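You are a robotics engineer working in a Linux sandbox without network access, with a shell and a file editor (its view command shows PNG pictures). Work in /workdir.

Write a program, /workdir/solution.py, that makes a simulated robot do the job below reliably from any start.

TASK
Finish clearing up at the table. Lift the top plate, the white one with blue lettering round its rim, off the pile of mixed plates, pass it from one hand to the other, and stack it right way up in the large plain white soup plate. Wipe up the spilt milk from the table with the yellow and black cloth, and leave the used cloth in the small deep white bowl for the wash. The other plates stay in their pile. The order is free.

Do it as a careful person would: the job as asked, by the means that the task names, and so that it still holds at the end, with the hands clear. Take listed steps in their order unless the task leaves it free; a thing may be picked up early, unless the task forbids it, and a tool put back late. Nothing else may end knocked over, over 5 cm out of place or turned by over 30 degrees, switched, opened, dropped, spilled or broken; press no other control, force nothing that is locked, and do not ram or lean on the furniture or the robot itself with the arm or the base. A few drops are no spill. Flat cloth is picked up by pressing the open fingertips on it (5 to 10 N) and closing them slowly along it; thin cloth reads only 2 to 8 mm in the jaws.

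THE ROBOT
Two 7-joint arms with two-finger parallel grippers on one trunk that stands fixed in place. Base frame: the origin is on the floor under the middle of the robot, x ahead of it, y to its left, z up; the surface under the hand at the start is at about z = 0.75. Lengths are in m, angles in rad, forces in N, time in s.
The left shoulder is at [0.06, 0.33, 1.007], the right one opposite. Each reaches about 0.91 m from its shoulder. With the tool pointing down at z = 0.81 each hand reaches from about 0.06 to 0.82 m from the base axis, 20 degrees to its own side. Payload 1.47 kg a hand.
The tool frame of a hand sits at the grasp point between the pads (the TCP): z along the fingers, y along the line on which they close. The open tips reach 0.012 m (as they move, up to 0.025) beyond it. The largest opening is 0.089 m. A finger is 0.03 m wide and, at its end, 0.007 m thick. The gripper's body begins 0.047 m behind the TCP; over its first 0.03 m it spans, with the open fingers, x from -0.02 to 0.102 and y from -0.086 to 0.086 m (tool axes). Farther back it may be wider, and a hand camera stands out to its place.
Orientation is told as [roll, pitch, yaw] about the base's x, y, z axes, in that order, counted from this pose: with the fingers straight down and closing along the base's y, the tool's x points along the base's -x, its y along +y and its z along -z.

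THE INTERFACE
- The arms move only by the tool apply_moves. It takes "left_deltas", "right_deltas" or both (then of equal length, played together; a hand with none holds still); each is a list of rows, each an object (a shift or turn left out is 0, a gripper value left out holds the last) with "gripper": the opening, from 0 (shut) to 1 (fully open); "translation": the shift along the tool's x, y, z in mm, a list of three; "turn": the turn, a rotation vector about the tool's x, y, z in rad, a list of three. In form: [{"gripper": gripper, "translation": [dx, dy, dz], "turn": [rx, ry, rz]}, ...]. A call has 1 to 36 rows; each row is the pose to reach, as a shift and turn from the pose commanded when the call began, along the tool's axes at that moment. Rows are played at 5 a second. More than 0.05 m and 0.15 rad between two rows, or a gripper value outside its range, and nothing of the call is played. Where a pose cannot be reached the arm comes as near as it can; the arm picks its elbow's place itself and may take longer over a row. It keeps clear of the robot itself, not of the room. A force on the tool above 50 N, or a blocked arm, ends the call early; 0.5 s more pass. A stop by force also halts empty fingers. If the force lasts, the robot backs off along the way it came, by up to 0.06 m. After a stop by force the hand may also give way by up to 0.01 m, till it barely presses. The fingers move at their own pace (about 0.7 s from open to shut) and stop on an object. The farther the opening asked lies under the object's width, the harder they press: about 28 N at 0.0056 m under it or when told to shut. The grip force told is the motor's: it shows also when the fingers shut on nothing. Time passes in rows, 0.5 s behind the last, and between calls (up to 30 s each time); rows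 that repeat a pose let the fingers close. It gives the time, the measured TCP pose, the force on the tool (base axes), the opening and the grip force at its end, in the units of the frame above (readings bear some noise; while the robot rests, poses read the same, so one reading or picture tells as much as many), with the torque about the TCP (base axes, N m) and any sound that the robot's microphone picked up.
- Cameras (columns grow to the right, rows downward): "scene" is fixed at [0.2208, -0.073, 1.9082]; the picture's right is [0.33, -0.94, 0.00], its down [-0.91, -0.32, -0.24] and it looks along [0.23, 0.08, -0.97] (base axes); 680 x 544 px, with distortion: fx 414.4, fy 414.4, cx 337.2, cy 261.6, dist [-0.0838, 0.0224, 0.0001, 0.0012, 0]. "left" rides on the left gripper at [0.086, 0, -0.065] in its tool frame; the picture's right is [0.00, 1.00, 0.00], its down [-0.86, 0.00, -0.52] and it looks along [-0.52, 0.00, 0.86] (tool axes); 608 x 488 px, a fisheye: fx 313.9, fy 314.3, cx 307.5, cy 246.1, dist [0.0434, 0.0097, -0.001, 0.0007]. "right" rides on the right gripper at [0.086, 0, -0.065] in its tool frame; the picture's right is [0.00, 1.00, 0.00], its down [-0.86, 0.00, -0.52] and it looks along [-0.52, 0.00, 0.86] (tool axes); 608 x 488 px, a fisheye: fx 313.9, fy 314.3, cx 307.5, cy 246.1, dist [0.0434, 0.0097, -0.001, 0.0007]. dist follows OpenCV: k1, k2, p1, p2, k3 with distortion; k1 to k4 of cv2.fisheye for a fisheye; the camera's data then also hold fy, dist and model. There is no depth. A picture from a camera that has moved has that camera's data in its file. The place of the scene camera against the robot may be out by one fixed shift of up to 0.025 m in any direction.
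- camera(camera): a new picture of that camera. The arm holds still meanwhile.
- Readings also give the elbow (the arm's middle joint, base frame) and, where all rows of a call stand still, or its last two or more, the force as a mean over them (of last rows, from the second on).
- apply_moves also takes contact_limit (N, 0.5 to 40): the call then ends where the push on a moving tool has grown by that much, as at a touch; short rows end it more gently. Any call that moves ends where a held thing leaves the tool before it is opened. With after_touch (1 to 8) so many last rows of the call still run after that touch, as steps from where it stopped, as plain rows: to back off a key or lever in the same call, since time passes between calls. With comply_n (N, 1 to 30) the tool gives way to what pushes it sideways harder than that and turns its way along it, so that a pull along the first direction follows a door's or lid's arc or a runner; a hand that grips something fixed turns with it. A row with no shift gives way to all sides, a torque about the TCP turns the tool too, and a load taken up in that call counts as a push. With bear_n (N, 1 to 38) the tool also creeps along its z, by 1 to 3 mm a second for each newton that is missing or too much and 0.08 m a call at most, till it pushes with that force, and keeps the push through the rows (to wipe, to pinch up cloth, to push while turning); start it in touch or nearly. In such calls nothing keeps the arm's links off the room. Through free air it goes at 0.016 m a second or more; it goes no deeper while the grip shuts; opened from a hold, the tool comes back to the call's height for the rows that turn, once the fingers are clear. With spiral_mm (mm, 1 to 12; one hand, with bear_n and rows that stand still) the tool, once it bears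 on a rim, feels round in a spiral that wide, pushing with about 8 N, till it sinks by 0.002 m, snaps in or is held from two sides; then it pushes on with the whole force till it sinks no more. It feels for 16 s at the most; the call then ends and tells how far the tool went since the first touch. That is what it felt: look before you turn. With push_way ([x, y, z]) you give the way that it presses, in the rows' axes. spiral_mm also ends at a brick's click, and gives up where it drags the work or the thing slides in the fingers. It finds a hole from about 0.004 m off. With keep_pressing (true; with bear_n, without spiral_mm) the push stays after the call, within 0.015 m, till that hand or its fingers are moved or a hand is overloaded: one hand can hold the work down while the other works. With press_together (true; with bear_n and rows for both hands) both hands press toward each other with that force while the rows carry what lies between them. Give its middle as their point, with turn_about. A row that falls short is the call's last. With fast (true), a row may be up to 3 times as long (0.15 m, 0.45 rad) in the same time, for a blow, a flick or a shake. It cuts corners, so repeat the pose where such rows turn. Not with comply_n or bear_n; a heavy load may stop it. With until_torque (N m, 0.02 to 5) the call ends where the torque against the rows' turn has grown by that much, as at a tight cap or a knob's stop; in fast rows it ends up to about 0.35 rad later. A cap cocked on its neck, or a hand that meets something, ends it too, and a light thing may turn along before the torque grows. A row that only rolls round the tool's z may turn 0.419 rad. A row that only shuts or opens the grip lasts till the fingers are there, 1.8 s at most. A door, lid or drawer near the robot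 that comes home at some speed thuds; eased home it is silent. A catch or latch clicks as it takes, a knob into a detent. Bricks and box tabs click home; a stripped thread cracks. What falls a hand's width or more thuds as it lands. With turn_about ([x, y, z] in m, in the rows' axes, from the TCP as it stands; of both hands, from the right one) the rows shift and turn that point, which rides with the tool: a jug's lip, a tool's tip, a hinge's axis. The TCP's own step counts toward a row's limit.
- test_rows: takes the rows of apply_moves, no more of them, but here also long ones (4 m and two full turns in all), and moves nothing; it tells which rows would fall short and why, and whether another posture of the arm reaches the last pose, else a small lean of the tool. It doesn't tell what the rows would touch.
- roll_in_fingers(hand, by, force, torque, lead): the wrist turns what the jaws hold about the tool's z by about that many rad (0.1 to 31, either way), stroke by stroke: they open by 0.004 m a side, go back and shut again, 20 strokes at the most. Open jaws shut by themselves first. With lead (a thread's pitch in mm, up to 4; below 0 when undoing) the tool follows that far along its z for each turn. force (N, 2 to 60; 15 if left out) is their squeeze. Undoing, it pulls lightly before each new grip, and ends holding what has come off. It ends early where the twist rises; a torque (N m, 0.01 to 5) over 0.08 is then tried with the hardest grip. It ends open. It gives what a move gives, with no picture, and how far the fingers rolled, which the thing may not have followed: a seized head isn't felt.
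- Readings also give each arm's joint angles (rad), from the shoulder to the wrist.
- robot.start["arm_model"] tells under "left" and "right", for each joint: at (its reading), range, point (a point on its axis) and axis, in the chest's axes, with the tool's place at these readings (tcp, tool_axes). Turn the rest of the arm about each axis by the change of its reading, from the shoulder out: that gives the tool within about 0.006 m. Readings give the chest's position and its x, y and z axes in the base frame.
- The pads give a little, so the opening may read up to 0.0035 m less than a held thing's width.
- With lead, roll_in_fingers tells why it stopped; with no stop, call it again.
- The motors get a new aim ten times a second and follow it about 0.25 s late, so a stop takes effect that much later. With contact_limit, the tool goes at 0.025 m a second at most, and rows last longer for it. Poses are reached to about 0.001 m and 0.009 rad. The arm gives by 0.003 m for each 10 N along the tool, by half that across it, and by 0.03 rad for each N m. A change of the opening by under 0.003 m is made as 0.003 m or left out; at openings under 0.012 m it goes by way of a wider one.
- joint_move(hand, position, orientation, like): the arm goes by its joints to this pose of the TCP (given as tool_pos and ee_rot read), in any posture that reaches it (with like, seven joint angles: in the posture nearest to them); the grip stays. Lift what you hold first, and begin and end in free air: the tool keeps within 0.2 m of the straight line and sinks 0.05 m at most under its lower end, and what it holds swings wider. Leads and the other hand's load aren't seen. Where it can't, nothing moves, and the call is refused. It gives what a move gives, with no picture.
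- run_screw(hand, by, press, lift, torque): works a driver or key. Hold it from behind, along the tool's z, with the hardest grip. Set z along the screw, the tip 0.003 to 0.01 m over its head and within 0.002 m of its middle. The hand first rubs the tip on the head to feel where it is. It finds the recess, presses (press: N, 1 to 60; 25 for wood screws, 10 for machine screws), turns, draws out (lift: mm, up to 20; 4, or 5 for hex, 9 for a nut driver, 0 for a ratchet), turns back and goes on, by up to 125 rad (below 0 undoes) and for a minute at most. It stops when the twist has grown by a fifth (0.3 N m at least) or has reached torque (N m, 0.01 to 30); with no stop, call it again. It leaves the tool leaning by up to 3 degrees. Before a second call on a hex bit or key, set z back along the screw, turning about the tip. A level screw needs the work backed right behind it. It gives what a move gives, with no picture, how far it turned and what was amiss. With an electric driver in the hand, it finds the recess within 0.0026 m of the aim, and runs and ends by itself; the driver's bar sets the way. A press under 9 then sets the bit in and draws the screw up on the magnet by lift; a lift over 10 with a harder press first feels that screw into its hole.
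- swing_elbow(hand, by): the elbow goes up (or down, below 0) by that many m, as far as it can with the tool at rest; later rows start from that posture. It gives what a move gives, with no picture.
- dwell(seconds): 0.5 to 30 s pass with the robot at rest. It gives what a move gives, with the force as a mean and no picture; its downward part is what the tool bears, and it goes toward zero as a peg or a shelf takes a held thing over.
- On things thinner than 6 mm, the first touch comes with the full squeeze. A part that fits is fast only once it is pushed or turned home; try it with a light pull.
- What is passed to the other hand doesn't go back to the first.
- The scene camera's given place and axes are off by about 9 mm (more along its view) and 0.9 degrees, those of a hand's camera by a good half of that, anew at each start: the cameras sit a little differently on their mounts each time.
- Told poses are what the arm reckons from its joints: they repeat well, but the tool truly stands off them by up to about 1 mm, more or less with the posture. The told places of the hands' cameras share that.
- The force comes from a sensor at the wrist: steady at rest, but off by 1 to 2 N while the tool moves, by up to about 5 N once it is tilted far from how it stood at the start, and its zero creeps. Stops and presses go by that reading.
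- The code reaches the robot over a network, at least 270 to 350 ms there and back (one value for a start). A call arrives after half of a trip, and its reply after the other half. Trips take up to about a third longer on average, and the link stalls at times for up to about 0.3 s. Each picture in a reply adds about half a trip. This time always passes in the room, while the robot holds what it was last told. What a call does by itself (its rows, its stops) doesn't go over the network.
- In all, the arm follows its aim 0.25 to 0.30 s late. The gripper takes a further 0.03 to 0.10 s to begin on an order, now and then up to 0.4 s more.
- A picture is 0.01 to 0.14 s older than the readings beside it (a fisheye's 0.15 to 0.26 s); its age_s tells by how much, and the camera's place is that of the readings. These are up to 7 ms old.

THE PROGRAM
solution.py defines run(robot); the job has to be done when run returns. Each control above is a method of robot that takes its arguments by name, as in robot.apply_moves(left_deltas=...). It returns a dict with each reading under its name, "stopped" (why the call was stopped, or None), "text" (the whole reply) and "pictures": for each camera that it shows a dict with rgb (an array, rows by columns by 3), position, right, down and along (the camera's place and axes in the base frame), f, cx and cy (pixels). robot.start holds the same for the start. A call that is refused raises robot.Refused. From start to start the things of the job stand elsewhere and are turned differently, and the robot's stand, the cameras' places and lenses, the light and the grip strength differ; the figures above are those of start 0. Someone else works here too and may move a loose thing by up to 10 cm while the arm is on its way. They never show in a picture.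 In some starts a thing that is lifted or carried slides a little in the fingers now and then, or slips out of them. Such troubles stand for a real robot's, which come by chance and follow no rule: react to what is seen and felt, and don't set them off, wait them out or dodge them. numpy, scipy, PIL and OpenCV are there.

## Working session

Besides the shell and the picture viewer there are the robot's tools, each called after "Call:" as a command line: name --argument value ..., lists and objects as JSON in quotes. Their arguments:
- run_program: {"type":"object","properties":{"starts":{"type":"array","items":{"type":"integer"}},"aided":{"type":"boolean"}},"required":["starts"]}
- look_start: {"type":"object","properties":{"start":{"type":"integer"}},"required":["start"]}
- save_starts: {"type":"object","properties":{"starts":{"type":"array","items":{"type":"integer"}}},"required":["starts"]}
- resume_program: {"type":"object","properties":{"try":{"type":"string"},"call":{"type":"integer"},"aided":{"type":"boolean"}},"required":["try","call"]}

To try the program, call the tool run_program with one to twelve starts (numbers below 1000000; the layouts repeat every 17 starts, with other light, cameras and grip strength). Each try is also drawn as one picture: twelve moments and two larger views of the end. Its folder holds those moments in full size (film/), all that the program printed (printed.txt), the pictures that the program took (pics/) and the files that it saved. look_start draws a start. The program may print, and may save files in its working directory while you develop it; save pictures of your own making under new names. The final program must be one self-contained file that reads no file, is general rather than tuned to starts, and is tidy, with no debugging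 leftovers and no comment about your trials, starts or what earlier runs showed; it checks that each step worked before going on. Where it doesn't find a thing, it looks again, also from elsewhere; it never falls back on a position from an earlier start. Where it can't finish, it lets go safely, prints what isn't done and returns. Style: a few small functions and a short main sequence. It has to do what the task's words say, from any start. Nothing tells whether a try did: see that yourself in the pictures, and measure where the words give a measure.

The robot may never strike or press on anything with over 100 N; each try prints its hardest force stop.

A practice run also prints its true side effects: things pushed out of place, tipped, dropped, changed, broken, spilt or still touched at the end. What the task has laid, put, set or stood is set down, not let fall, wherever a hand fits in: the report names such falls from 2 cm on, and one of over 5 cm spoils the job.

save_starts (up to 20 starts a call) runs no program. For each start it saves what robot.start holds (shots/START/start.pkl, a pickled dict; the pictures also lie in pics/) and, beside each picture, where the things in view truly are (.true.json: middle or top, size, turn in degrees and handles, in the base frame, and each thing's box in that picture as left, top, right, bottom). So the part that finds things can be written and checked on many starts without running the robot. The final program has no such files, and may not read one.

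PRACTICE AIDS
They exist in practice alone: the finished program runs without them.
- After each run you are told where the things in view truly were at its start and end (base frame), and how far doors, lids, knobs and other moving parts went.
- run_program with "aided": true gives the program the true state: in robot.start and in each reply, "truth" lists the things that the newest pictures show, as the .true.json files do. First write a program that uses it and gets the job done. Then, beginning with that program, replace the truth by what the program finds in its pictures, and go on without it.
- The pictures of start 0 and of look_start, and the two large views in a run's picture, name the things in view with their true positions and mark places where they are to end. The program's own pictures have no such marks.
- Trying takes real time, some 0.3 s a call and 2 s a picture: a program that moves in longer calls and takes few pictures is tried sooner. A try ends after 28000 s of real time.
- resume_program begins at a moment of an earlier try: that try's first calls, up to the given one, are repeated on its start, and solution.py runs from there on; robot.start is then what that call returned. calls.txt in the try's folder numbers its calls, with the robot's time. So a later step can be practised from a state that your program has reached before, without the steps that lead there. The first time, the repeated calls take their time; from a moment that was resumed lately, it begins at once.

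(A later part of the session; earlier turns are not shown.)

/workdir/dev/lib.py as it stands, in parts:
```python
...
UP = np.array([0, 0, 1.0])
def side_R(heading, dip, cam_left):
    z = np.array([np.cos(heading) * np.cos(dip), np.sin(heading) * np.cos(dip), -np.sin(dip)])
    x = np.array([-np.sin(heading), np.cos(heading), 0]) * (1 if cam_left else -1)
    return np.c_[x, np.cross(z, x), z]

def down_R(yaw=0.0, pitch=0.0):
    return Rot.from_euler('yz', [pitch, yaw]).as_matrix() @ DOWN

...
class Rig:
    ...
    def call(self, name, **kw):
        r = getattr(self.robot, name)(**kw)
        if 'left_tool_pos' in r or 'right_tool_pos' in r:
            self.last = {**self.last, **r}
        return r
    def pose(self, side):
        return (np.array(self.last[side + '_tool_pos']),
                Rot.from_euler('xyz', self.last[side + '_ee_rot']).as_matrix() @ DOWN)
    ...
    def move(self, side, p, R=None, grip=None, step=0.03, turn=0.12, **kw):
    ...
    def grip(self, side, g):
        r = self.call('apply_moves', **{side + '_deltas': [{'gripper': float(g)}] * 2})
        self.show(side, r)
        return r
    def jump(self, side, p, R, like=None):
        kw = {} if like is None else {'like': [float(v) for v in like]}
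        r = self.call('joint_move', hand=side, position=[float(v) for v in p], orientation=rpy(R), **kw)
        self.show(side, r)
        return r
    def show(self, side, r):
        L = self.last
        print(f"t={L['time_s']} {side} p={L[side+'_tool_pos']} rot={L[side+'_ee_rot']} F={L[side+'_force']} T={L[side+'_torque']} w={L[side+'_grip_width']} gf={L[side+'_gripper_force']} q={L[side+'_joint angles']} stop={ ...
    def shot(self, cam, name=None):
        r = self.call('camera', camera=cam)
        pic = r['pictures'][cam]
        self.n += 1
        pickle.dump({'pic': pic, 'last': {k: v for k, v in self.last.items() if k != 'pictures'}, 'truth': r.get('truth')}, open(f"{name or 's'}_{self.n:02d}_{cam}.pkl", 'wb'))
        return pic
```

View /workdir/dev/a.png

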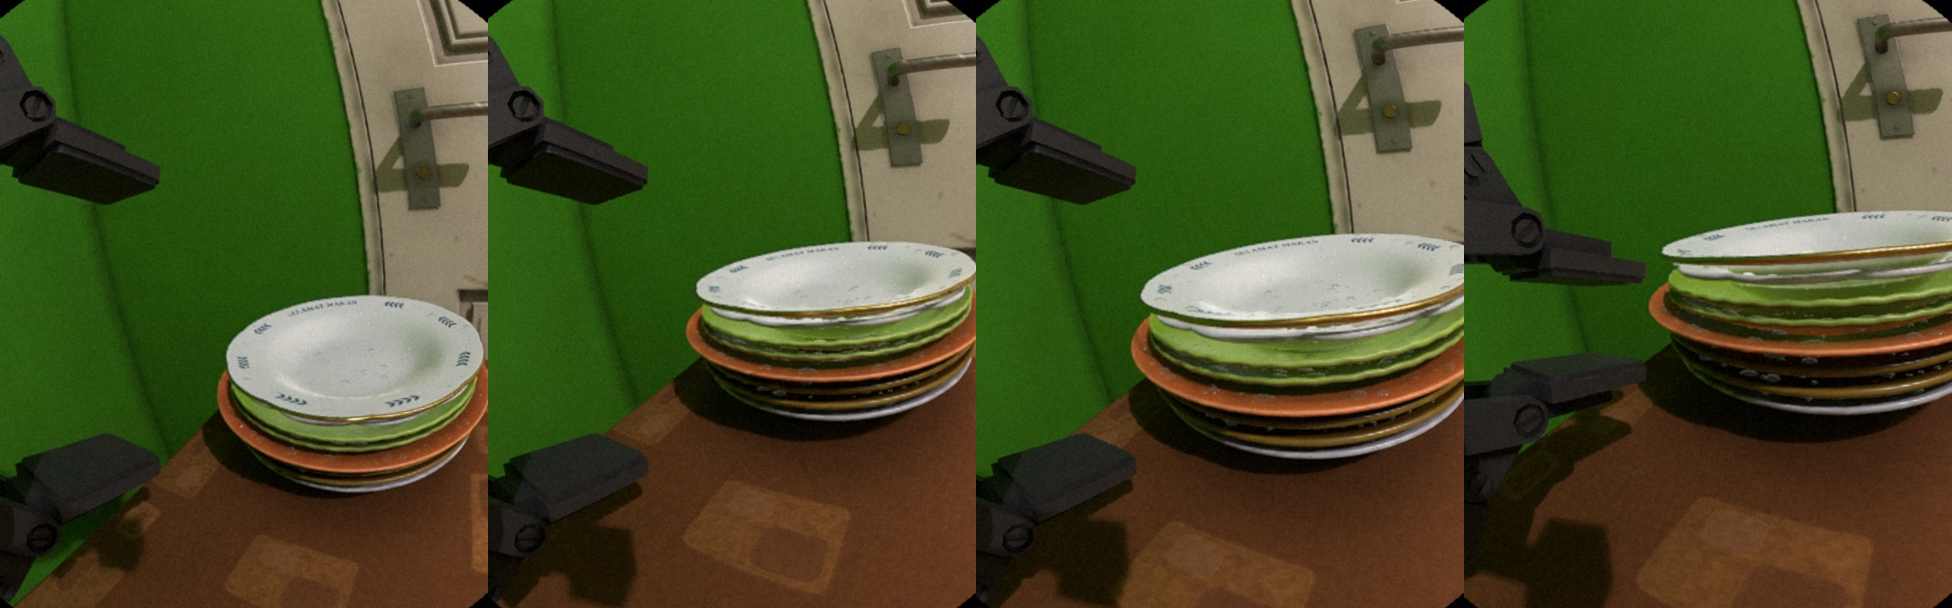

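View /workdir/dev/c.png

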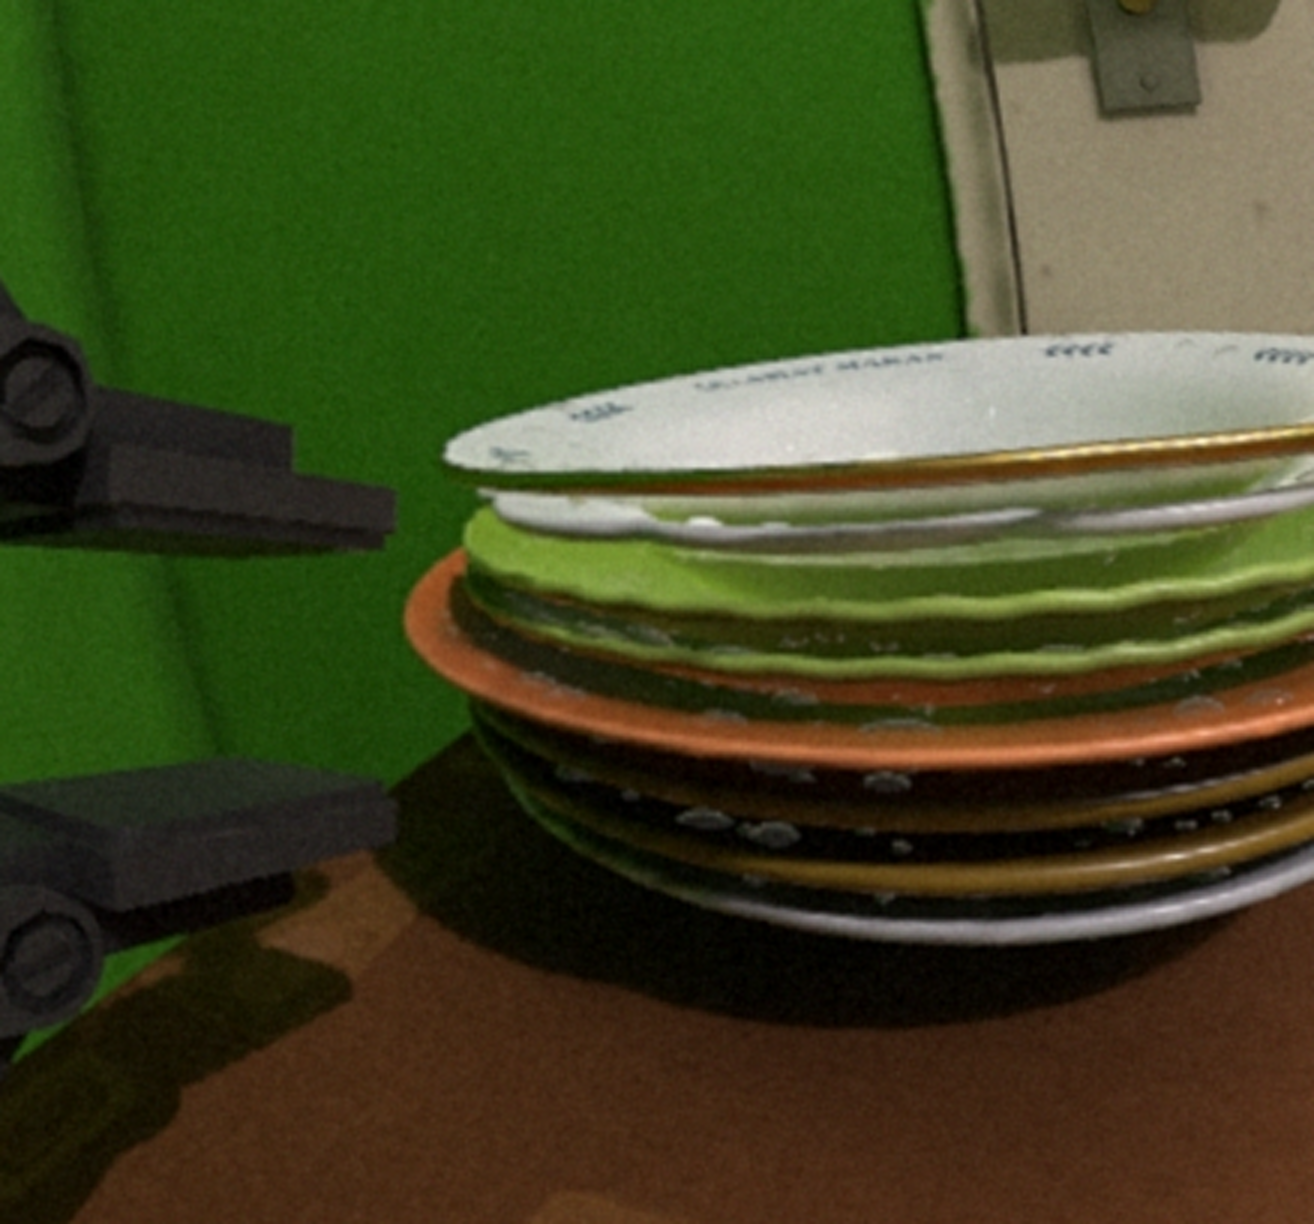

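View /workdir/runs/002_start0/pics/002_left.png

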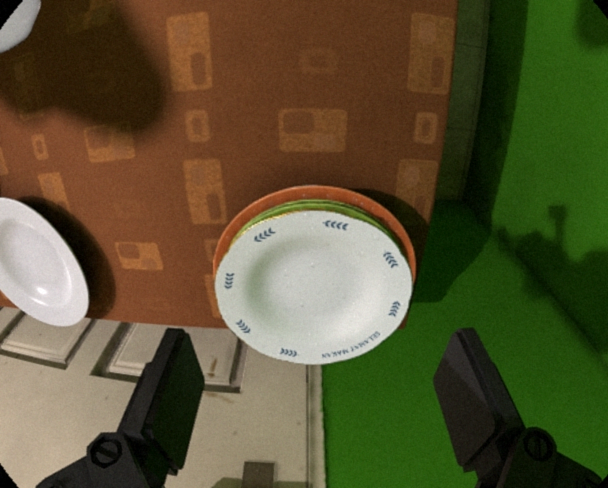

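```bash
cd /workdir; cat >> dev/lib.py <<'EOF'

def tip_len(w):
    return np.sqrt(0.055 ** 2 - (w / 2 - 0.0089) ** 2) - 0.030

def truth(r, name):
    T = r['truth']
    return next((t for t in T if t['name'] == name), None)

def tt(g, names=('lettered plate', 'flowered plate')):
    for n in names:
        t = truth(g.last, n)
        if t: print('    ', {k: v for k, v in t.items() if k not in ('size', 'corners')})
EOF
cat > dev/e2.py <<'EOF'

def run(robot):
    g = Rig(robot)
    c = np.array(truth(robot.start, 'lettered plate')['centre']); c[2] = 0.839
    h = np.arctan2(c[1] - 0.33, c[0] - 0.06) - 0.4
    dip = 0.27
    R = side_R(h, dip, True)
    d = np.array([np.cos(h), np.sin(h), 0])
    w = 0.024
    def at(r, z):   # lower tip's top corner at radius r, height z
        return c - d * r + UP * z - R[:, 2] * tip_len(w) + R[:, 1] * w / 2
    g.move('left', [0.5, 0.45, 1.05], down_R())
    g.jump('left', at(0.17, 0.12), R, [-0.5, 0.3, 0.1, 2.0, 2.3, 0.7, -1.2])
    g.shot('left')
    g.move('left', at(0.14, 0.06), R, grip=w / 0.0887)
    g.shot('left')
    g.move('left', at(0.11, -0.008), R)
    g.shot('left'); tt(g)
    g.move('left', at(0.090, -0.008), R, step=0.001, contact_limit=2.5)
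    g.shot('left'); tt(g)
    p, _ = g.pose('left')
    r0 = -(p - at(0, 0)) @ d
    print('touch at r', r0)
    g.move('left', at(r0 + 0.001, 0.0), R, step=0.001)
    g.shot('left'); tt(g)
    g.move('left', at(r0 + 0.000, 0.004), R, step=0.001)
    g.shot('left'); tt(g)
    g.move('left', at(r0 - 0.010, 0.003), R, step=0.001, contact_limit=6)
    g.shot('left'); tt(g)
    g.move('left', at(r0 - 0.022, 0.002), R, step=0.001, contact_limit=6)
    g.shot('left'); tt(g)
    g.grip('left', 0)
    g.shot('left'); tt(g)
    p, _ = g.pose('left')
    g.move('left', p + UP * 0.04, R, step=0.005)
    g.shot('left'); tt(g)
    g.move('left', p + UP * 0.06 - d * 0.1, R, step=0.01)
    g.shot('left'); tt(g)
    g.show('left', g.call('dwell', seconds=5))
    g.shot('left'); tt(g)
    g.shot('scene')
EOF
cat dev/lib.py dev/e2.py > solution.py
cat > dev/sheet.py <<'EOF'
import sys, glob, cv2, numpy as np, os
run, cam = sys.argv[1], sys.argv[2]
rot = {'cw':cv2.ROTATE_90_CLOCKWISE,'ccw':cv2.ROTATE_90_COUNTERCLOCKWISE}.get(sys.argv[3] if len(sys.argv)>3 else '')
d = glob.glob(f'/workdir/runs/{run}*')[0]
fs = sorted(glob.glob(f'{d}/pics/*_{cam}.png'))
if len(sys.argv)>4: fs = fs[slice(*[int(v) if v else None for v in sys.argv[4].split(':')])]
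ims=[]
for f in fs:
    im=cv2.imread(f)
    if rot is not None: im=cv2.rotate(im,rot)
    cv2.putText(im,os.path.basename(f)[:-4],(30,40),0,.7,(0,0,255),2); ims.append(im)
n=4 if rot is not None else 3
h=max(i.shape[0] for i in ims); w=max(i.shape[1] for i in ims)
ims=[cv2.copyMakeBorder(i,0,h-i.shape[0],0,w-i.shape[1],0) for i in ims]
while len(ims)%n: ims.append(np.zeros_like(ims[0]))
cv2.imwrite('/workdir/dev/a.png',np.vstack([np.hstack(ims[i:i+n]) for i in range(0,len(ims),n)]))
print(len(fs))
EOF
```

```text
(no output)
```

Call:
run_program --starts '[0]' --aided true

```text
start 0: the program ran to its end; ended at 45 s after 26 calls; force stops 0; side effects: plate print is still touched; picture: runs/003_start0/film.png
truly, at the start (base frame, m): lettered plate middle [0.832, 0.437, 0.821], turned -90.0 degrees; large soup plate middle [0.84, 0.01, 0.769], turned 160.0 degrees; microfibre cloth middle [0.665, -0.087, 0.768], its own corners [[0.556, -0.054, 0.755], [0.665, -0.09, 0.753], [0.713, -0.127, 0.753], [0.667, -0.09, 0.791]], 31% lying open; cereal bowl middle [0.331, -0.302, 0.784], turned -108.0 degrees; hanging loop middle [0.704, -0.155, 0.753]
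truly, at the end (base frame, m): lettered plate middle [0.753, 0.459, 0.903], turned -91.0 degrees; large soup plate middle [0.84, 0.01, 0.769], turned 160.0 degrees; microfibre cloth middle [0.665, -0.087, 0.768], its own corners [[0.556, -0.054, 0.755], [0.665, -0.09, 0.753], [0.713, -0.127, 0.753], [0.667, -0.09, 0.791]], 31% lying open; cereal bowl middle [0.331, -0.302, 0.784], turned -108.0 degrees; flowered plate middle [0.841, 0.434, 0.814], turned -78.0 degrees; ribbed plate middle [0.84, 0.435, 0.806], turned -115.0 degrees; ribbed plate middle [0.838, 0.436, 0.8], turned -50.0 degrees; plastic plate middle [0.837, 0.436, 0.794], turned -89.0 degrees; glazed plate middle [0.836, 0.437, 0.784], turned -14.0 degrees; glazed plate middle [0.834, 0.437, 0.775], turned -70.0 degrees; small soup plate middle [0.832, 0.437, 0.766], turned -90.0 degrees; hanging loop middle [0.704, -0.155, 0.753]
truly, parts that move: door handle turns from 0 (shut) to 40 (open) degrees: -0 at the start, -0 to -0 on the way, -0 at the end
[0.0, 0.05, 0.01] w=0.0239 gf=0.7 q=[-0.435, 0.604, 0.112, 1.894, 2.281, 0.77, -1.126] stop=None pics=[]
     {'name': 'lettered plate', 'centre': [0.836, 0.436, 0.825], 'yaw': -91.0, 'tilt': 4, 'foot_top_z': [0.798, 0.853]}
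     {'name': 'flowered plate', 'centre': [0.833, 0.436, 0.815], 'yaw': -78.0, 'tilt': 2, 'foot_top_z': [0.793, 0.837]}
t=29.0 left p=[0.7406, 0.4629, 0.8592] rot=[1.297, 0.0, -1.829] F=[-4.9, 1.4, -0.4] T=[0.02, 0.07, 0.02] w=0.0239 gf=0.6 q=[-0.421, 0.628, 0.112, 1.852, 2.279, 0.747, -1.114] stop=None pics=[]
     {'name': 'lettered plate', 'centre': [0.844, 0.435, 0.826], 'yaw': -91.0, 'tilt': 4, 'foot_top_z': [0.799, 0.852]}
     {'name': 'flowered plate', 'centre': [0.841, 0.435, 0.815], 'yaw': -79.0, 'tilt': 2, 'foot_top_z': [0.794, 0.835]}
t=30.9 left p=[0.7417, 0.4614, 0.8595] rot=[1.285, 0.0, -1.838] F=[-2.4, 0.7, 0.0] T=[0.08, 0.34, 0.0] w=0.0043 gf=26.9 q=[-0.417, 0.628, 0.112, 1.845, 2.26, 0.735, -1.096] stop=None pics=[]
     {'name': 'lettered plate', 'centre': [0.849, 0.433, 0.839], 'yaw': -91.0, 'tilt': 1, 'foot_top_z': [0.818, 0.86]}
     {'name': 'flowered plate', 'centre': [0.843, 0.434, 0.817], 'yaw': -78.0, 'tilt': 5, 'foot_top_z': [0.79, 0.845]}
t=34.0 left p=[0.7418, 0.4613, 0.8999] rot=[1.318, 0.002, -1.832] F=[-0.5, 0.0, -3.0] T=[0.08, 0.27, 0.04] w=0.004 gf=26.3 q=[-0.421, 0.546, 0.117, 1.873, 2.253, 0.724, -1.059] stop=None pics=[]
     {'name': 'lettered plate', 'centre': [0.85, 0.433, 0.885], 'yaw': -91.0, 'tilt': 2, 'foot_top_z': [0.863, 0.906]}
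     {'name': 'flowered plate', 'centre': [0.841, 0.434, 0.814], 'yaw': -78.0, 'tilt': 1, 'foot_top_z': [0.795, 0.833]}
t=37.5 left p=[0.6444, 0.4871, 0.9197] rot=[1.3, 0.0, -1.829] F=[-0.1, 0.0, -2.9] T=[0.08, 0.31, 0.02] w=0.004 gf=26.7 q=[-0.518, 0.284, 0.07, 2.206, 2.155, 0.843, -1.03] stop=None pics=[]
     {'name': 'lettered plate', 'centre': [0.752, 0.459, 0.903], 'yaw': -91.0, 'tilt': 1, 'foot_top_z': [0.883, 0.923]}
     {'name': 'flowered plate', 'centre': [0.841, 0.434, 0.814], 'yaw': -78.0, 'tilt': 1, 'foot_top_z': [0.795, 0.833]}
t=43.8 left p=[0.6447, 0.4869, 0.9197] rot=[1.3, 0.0, -1.829] F=[-0.2, 0.0, -2.9] T=[0.07, 0.29, 0.02] w=0.004 gf=26.6 q=[-0.518, 0.284, 0.07, 2.206, 2.155, 0.843, -1.031] stop=None pics=[]
     {'name': 'lettered plate', 'centre': [0.753, 0.459, 0.903], 'yaw': -91.0, 'tilt': 1, 'foot_top_z': [0.883, 0.923]}
     {'name': 'flowered plate', 'centre': [0.841, 0.434, 0.814], 'yaw': -78.0, 'tilt': 1, 'foot_top_z': [0.795, 0.833]}
```

```bash
cd /workdir; cat runs/003_start0/printed.txt; python3 dev/sheet.py 003 left ccw 1:
```

```text
t=2.3 left p=[0.4998, 0.4502, 1.0502] rot=[0.0, 0.002, 0.0] F=[-0.3, 0.0, 0.0] T=[-0.01, -0.05, 0.01] w=0.0887 gf=0.0 q=[-0.738, -0.089, 0.45, 1.89, 0.038, 1.333, 2.843] stop=None pics=[]
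t=7.5 left p=[0.6475, 0.4861, 0.9771] rot=[1.3, 0.0, -1.834] F=[-0.2, 0.2, 0.0] T=[-0.01, 0.0, -0.02] w=0.0887 gf=0.0 q=[-0.588, 0.169, 0.161, 2.189, 2.061, 0.759, -0.885] stop=None pics=[]
t=9.4 left p=[0.6774, 0.4795, 0.9172] rot=[1.298, 0.0, -1.836] F=[0.0, 0.3, 0.1] T=[0.01, 0.01, -0.02] w=0.0236 gf=0.1 q=[-0.504, 0.363, 0.112, 2.096, 2.175, 0.789, -1.028] stop=None pics=[]
t=11.3 left p=[0.7063, 0.4707, 0.85] rot=[1.306, 0.005, -1.829] F=[-0.4, 0.1, 0.2] T=[0.0, 0.0, 0.02] w=0.0236 gf=0.1 q=[-0.466, 0.578, 0.105, 1.979, 2.286, 0.827, -1.171] stop=None pics=[]
     {'name': 'lettered plate', 'centre': [0.832, 0.437, 0.821], 'yaw': -90.0, 'tilt': 0, 'foot_top_z': [0.803, 0.839]}
     {'name': 'flowered plate', 'centre': [0.831, 0.436, 0.813], 'yaw': -78.0, 'tilt': 0, 'foot_top_z': [0.795, 0.831]}
t=16.1 left p=[0.7205, 0.4665, 0.8486] rot=[1.3, -0.009, -1.829] F=[-0.5, 0.3, -0.2] T=[-0.01, -0.02, 0.0] w=0.0236 gf=0.1 q=[-0.449, 0.609, 0.11, 1.925, 2.288, 0.799, -1.147] stop=stopped in row 18 (left hand): the force on the tool changed by as much as was asked; the commanded pose now lies on the row's line, as far along as the tool got pics=[]
     {'name': 'lettered plate', 'centre': [0.833, 0.437, 0.821], 'yaw': -90.0, 'tilt': 0, 'foot_top_z': [0.803, 0.84]}
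     {'name': 'flowered plate', 'centre': [0.831, 0.436, 0.813], 'yaw': -78.0, 'tilt': 0, 'foot_top_z': [0.795, 0.831]}
touch at r 0.09452647528305032
t=19.2 left p=[0.7198, 0.4676, 0.8572] rot=[1.3, 0.003, -1.836] F=[-0.3, 0.2, -1.5] T=[-0.01, 0.0, 0.0] w=0.0239 gf=1.0 q=[-0.449, 0.59, 0.108, 1.93, 2.269, 0.794, -1.136] stop=None pics=[]
     {'name': 'lettered plate', 'centre': [0.832, 0.438, 0.823], 'yaw': -90.0, 'tilt': 2, 'foot_top_z': [0.8, 0.846]}
     {'name': 'flowered plate', 'centre': [0.831, 0.437, 0.813], 'yaw': -78.0, 'tilt': 0, 'foot_top_z': [0.795, 0.831]}
t=21.5 left p=[0.7195, 0.4668, 0.8606] rot=[1.3, 0.003, -1.836] F=[-0.5, 0.3, -1.4] T=[-0.01, 0.02, 0.0] w=0.0239 gf=0.8 q=[-0.449, 0.581, 0.108, 1.934, 2.269, 0.791, -1.131] stop=None pics=[]
     {'name': 'lettered plate', 'centre': [0.832, 0.437, 0.825], 'yaw': -90.0, 'tilt': 3, 'foot_top_z': [0.8, 0.85]}
     {'name': 'flowered plate', 'centre': [0.831, 0.437, 0.813], 'yaw': -78.0, 'tilt': 0, 'foot_top_z': [0.795, 0.831]}
t=25.3 left p=[0.7306, 0.4641, 0.8602] rot=[1.302, -0.002, -1.829] F=[-1.9, 0.6, -1.2] T=[0.0, 0.05, 0.01] w=0.0239 gf=0.7 q=[-0.435, 0.604, 0.112, 1.894, 2.281, 0.77, -1.126] stop=None pics=[]
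     {'name': 'lettered plate', 'centre': [0.836, 0.436, 0.825], 'yaw': -91.0, 'tilt': 4, 'foot_top_z': [0.798, 0.853]}
     {'name': 'flowered plate', 'centre': [0.833, 0.436, 0.815], 'yaw': -78.0, 'tilt': 2, 'foot_top_z': [0.793, 0.837]}
t=29.0 left p=[0.7406, 0.4629, 0.8592] rot=[1.297, 0.0, -1.829] F=[-4.9, 1.4, -0.4] T=[0.02, 0.07, 0.02] w=0.0239 gf=0.6 q=[-0.421, 0.628, 0.112, 1.852, 2.279, 0.747, -1.114] stop=None pics=[]
     {'name': 'lettered plate', 'centre': [0.844, 0.435, 0.826], 'yaw': -91.0, 'tilt': 4, 'foot_top_z': [0.799, 0.852]}
     {'name': 'flowered plate', 'centre': [0.841, 0.435, 0.815], 'yaw': -79.0, 'tilt': 2, 'foot_top_z': [0.794, 0.835]}
t=30.9 left p=[0.7417, 0.4614, 0.8595] rot=[1.285, 0.0, -1.838] F=[-2.4, 0.7, 0.0] T=[0.08, 0.34, 0.0] w=0.0043 gf=26.9 q=[-0.417, 0.628, 0.112, 1.845, 2.26, 0.735, -1.096] stop=None pics=[]
     {'name': 'lettered plate', 'centre': [0.849, 0.433, 0.839], 'yaw': -91.0, 'tilt': 1, 'foot_top_z': [0.818, 0.86]}
     {'name': 'flowered plate', 'centre': [0.843, 0.434, 0.817], 'yaw': -78.0, 'tilt': 5, 'foot_top_z': [0.79, 0.845]}
t=34.0 left p=[0.7418, 0.4613, 0.8999] rot=[1.318, 0.002, -1.832] F=[-0.5, 0.0, -3.0] T=[0.08, 0.27, 0.04] w=0.004 gf=26.3 q=[-0.421, 0.546, 0.117, 1.873, 2.253, 0.724, -1.059] stop=None pics=[]
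     {'name': 'lettered plate', 'centre': [0.85, 0.433, 0.885], 'yaw': -91.0, 'tilt': 2, 'foot_top_z': [0.863, 0.906]}
     {'name': 'flowered plate', 'centre': [0.841, 0.434, 0.814], 'yaw': -78.0, 'tilt': 1, 'foot_top_z': [0.795, 0.833]}
t=37.5 left p=[0.6444, 0.4871, 0.9197] rot=[1.3, 0.0, -1.829] F=[-0.1, 0.0, -2.9] T=[0.08, 0.31, 0.02] w=0.004 gf=26.7 q=[-0.518, 0.284, 0.07, 2.206, 2.155, 0.843, -1.03] stop=None pics=[]
     {'name': 'lettered plate', 'centre': [0.752, 0.459, 0.903], 'yaw': -91.0, 'tilt': 1, 'foot_top_z': [0.883, 0.923]}
     {'name': 'flowered plate', 'centre': [0.841, 0.434, 0.814], 'yaw': -78.0, 'tilt': 1, 'foot_top_z': [0.795, 0.833]}
t=43.8 left p=[0.6447, 0.4869, 0.9197] rot=[1.3, 0.0, -1.829] F=[-0.2, 0.0, -2.9] T=[0.07, 0.29, 0.02] w=0.004 gf=26.6 q=[-0.518, 0.284, 0.07, 2.206, 2.155, 0.843, -1.031] stop=None pics=[]
     {'name': 'lettered plate', 'centre': [0.753, 0.459, 0.903], 'yaw': -91.0, 'tilt': 1, 'foot_top_z': [0.883, 0.923]}
     {'name': 'flowered plate', 'centre': [0.841, 0.434, 0.814], 'yaw': -78.0, 'tilt': 1, 'foot_top_z': [0.795, 0.833]}
12
```

View /workdir/dev/a.png

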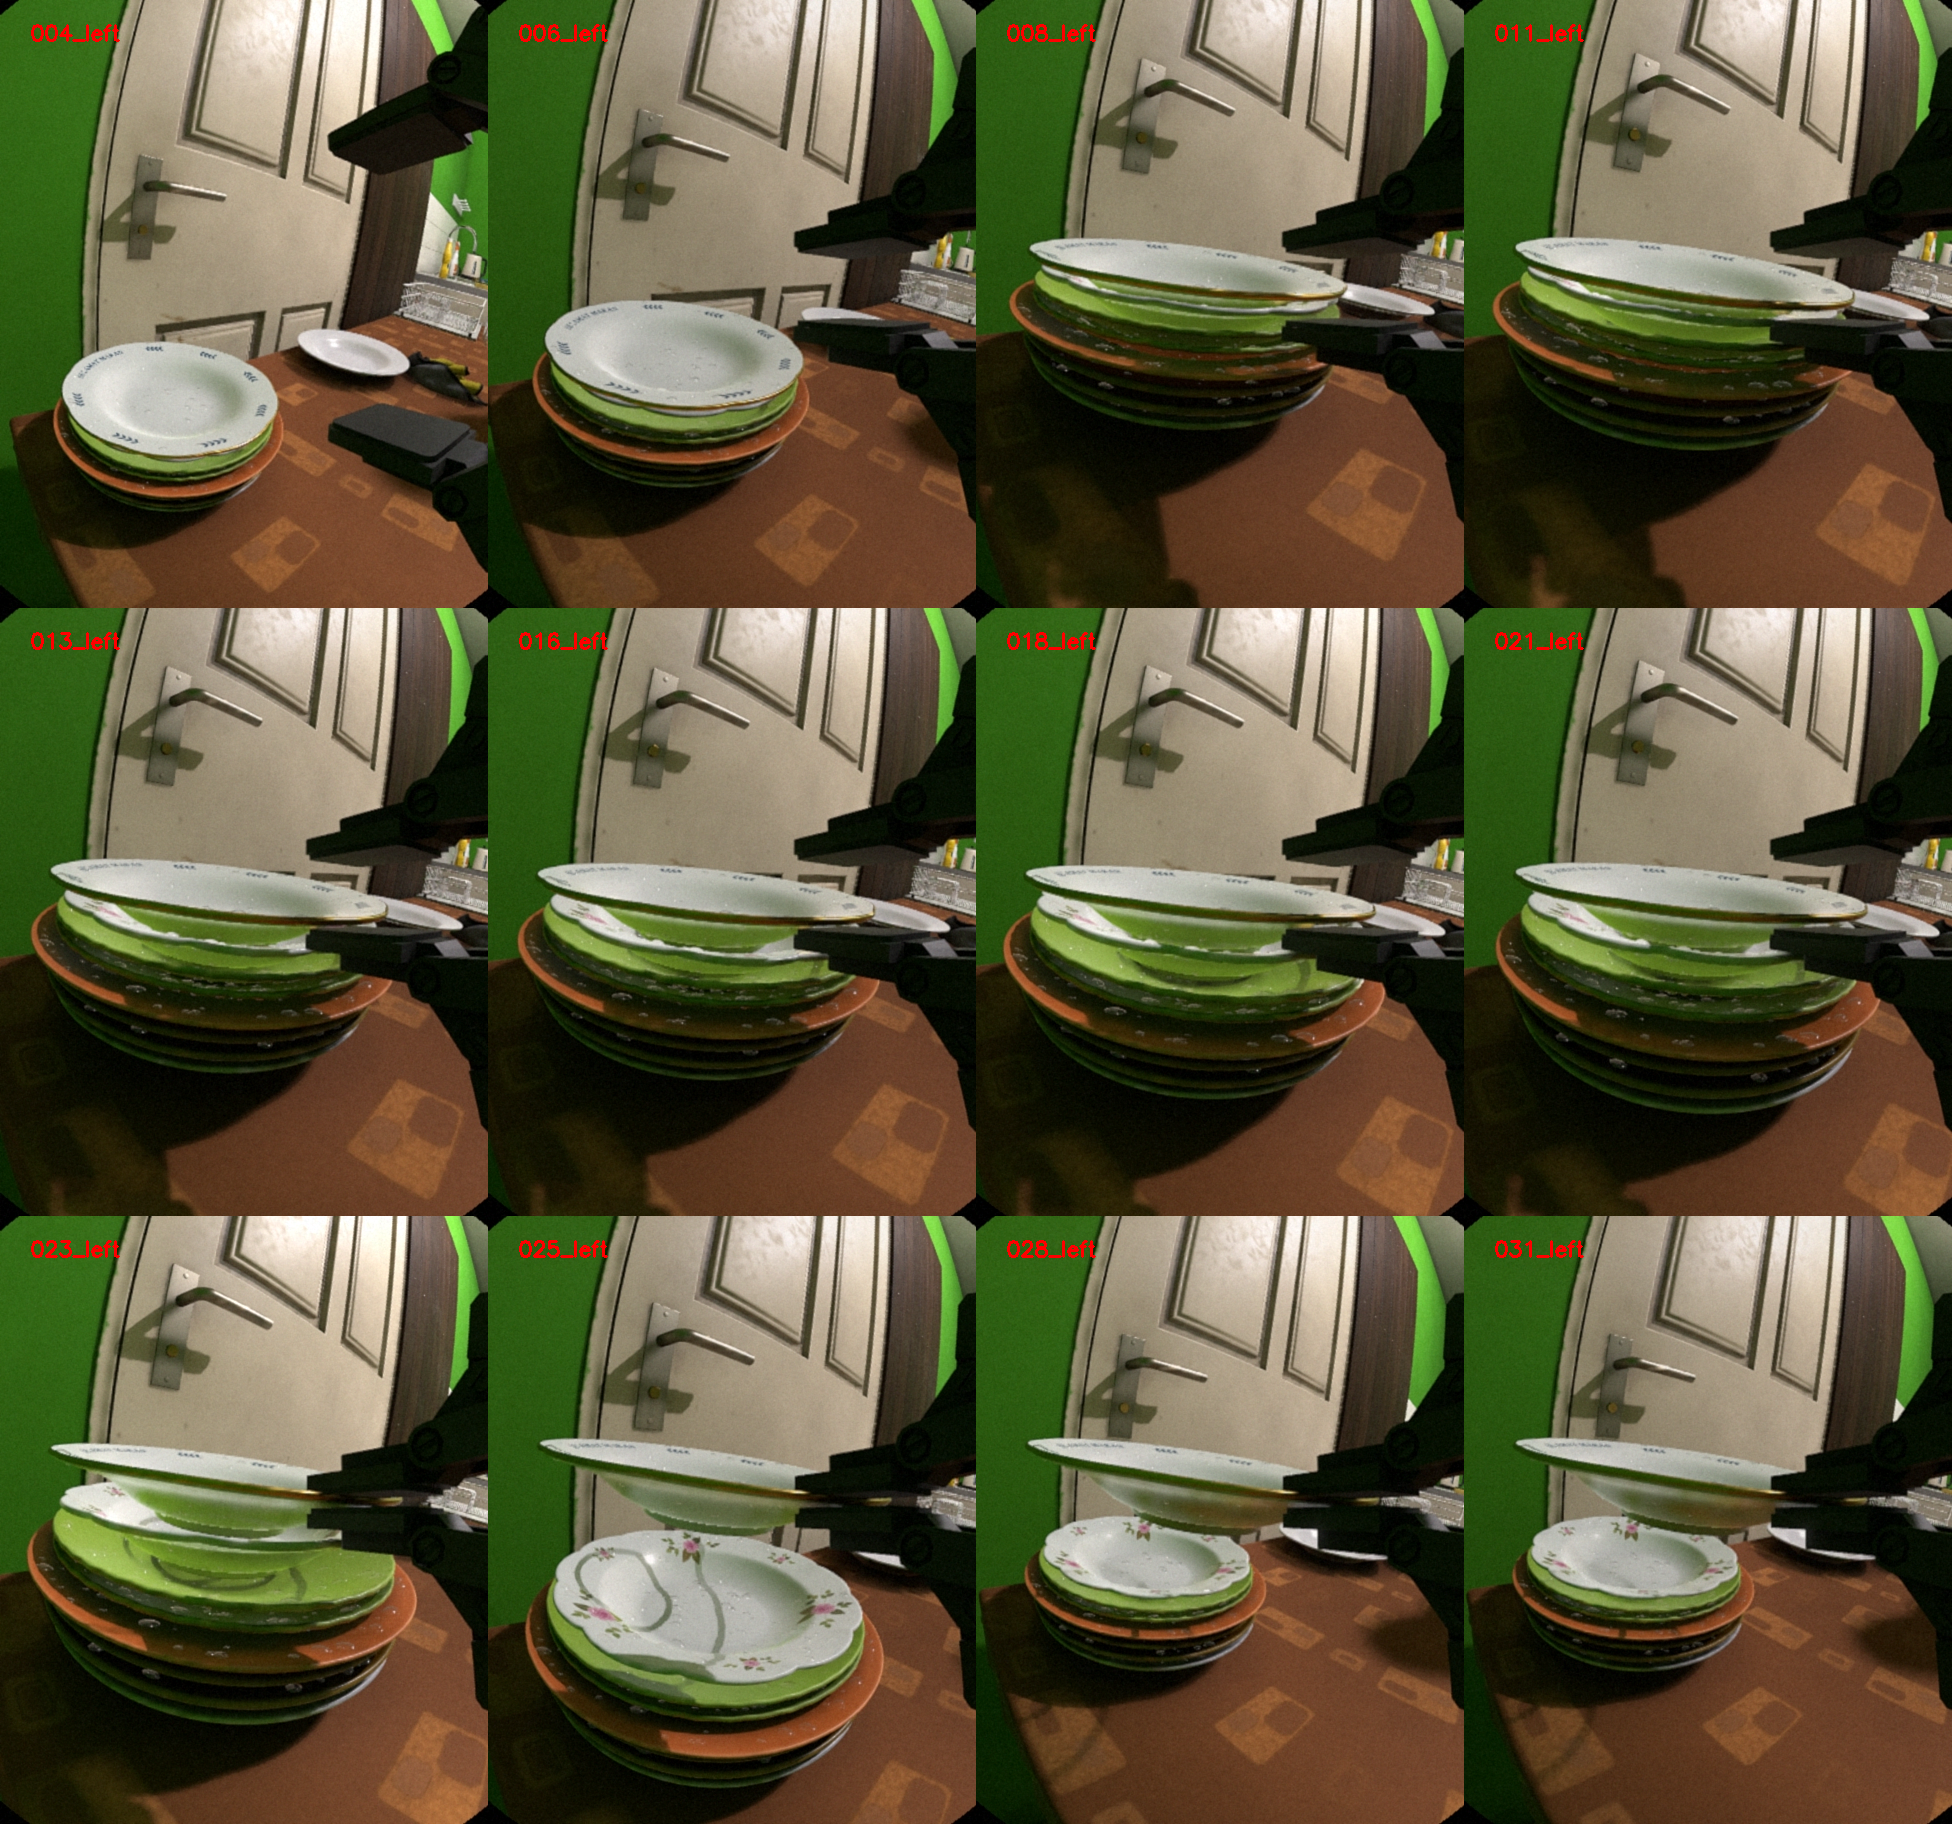

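```bash
cd /workdir; cat > dev/e3.py <<'EOF'

def brief(g, tag, c0):
    a, b = truth(g.last, 'lettered plate'), truth(g.last, 'flowered plate')
    p, R = g.pose('left')
    tip = p + R[:, 2] * tip_len(g.last['left_grip_width'])
    print(f"   {tag}: plate {(np.array(a['centre'])-c0)*1000} tilt {a['tilt']} {a['foot_top_z']} | flowered {(np.array(b['centre'])-c0)*1000} tilt {b['tilt']} {b['foot_top_z']} | tip r {np.linalg.norm(tip[:2]-a['centre'][:2]):.4f} F {g.last['left_force']} stop {bool(g.last['stopped'])}")

def run(robot):
    g = Rig(robot)
    g.show = lambda *a: None
    c0 = np.array(truth(robot.start, 'lettered plate')['centre'])
    y = robot.start['left_tool_pos'][2]
    lift, dip, slope = {1.0876: (0.008, 0.27, 0.0), 1.0326: (0.012, 0.27, 0.27), 1.0: (0.008, 0.12, 0.0), 0.9956: (0.016, 0.35, 0.2)}[y]
    print(lift, dip, slope)
    c = c0.copy(); c[2] = 0.839
    h = np.arctan2(c[1] - 0.33, c[0] - 0.06) - 0.4
    R = side_R(h, dip, True)
    d = np.array([np.cos(h), np.sin(h), 0])
    w = 0.020
    def at(r, z):   # lower tip's top corner at radius r, height z
        return c - d * r + UP * z - R[:, 2] * tip_len(w) + R[:, 1] * w / 2
    g.move('left', [0.5, 0.45, 1.05], down_R())
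    g.jump('left', at(0.17, 0.12), R, [-0.5, 0.3, 0.1, 2.0, 2.3, 0.7, -1.2])
    g.move('left', at(0.14, 0.06), R, grip=w / 0.0887)
    g.move('left', at(0.11, -0.008), R)
    g.shot('left')
    g.move('left', at(0.0955, -0.008), R, step=0.002)
    brief(g, 'in', c0)
    for k in range(1, 4):
        g.move('left', at(0.0955, -0.008 + (lift + 0.008) * k / 3), R, step=0.002)
        brief(g, 'up', c0)
    g.shot('left')
    for k in range(1, 7):
        g.move('left', at(0.0955 - 0.004 * k, lift - slope * 0.004 * k), R, step=0.002)
        brief(g, 'fw', c0)
    g.shot('left')
    g.grip('left', 0)
    brief(g, 'shut', c0)
    p, _ = g.pose('left')
    g.move('left', p + UP * 0.04, R, step=0.005)
    brief(g, 'lift', c0)
    g.shot('left')
EOF
cat dev/lib.py dev/e3.py > solution.py
```

```text
(no output)
```

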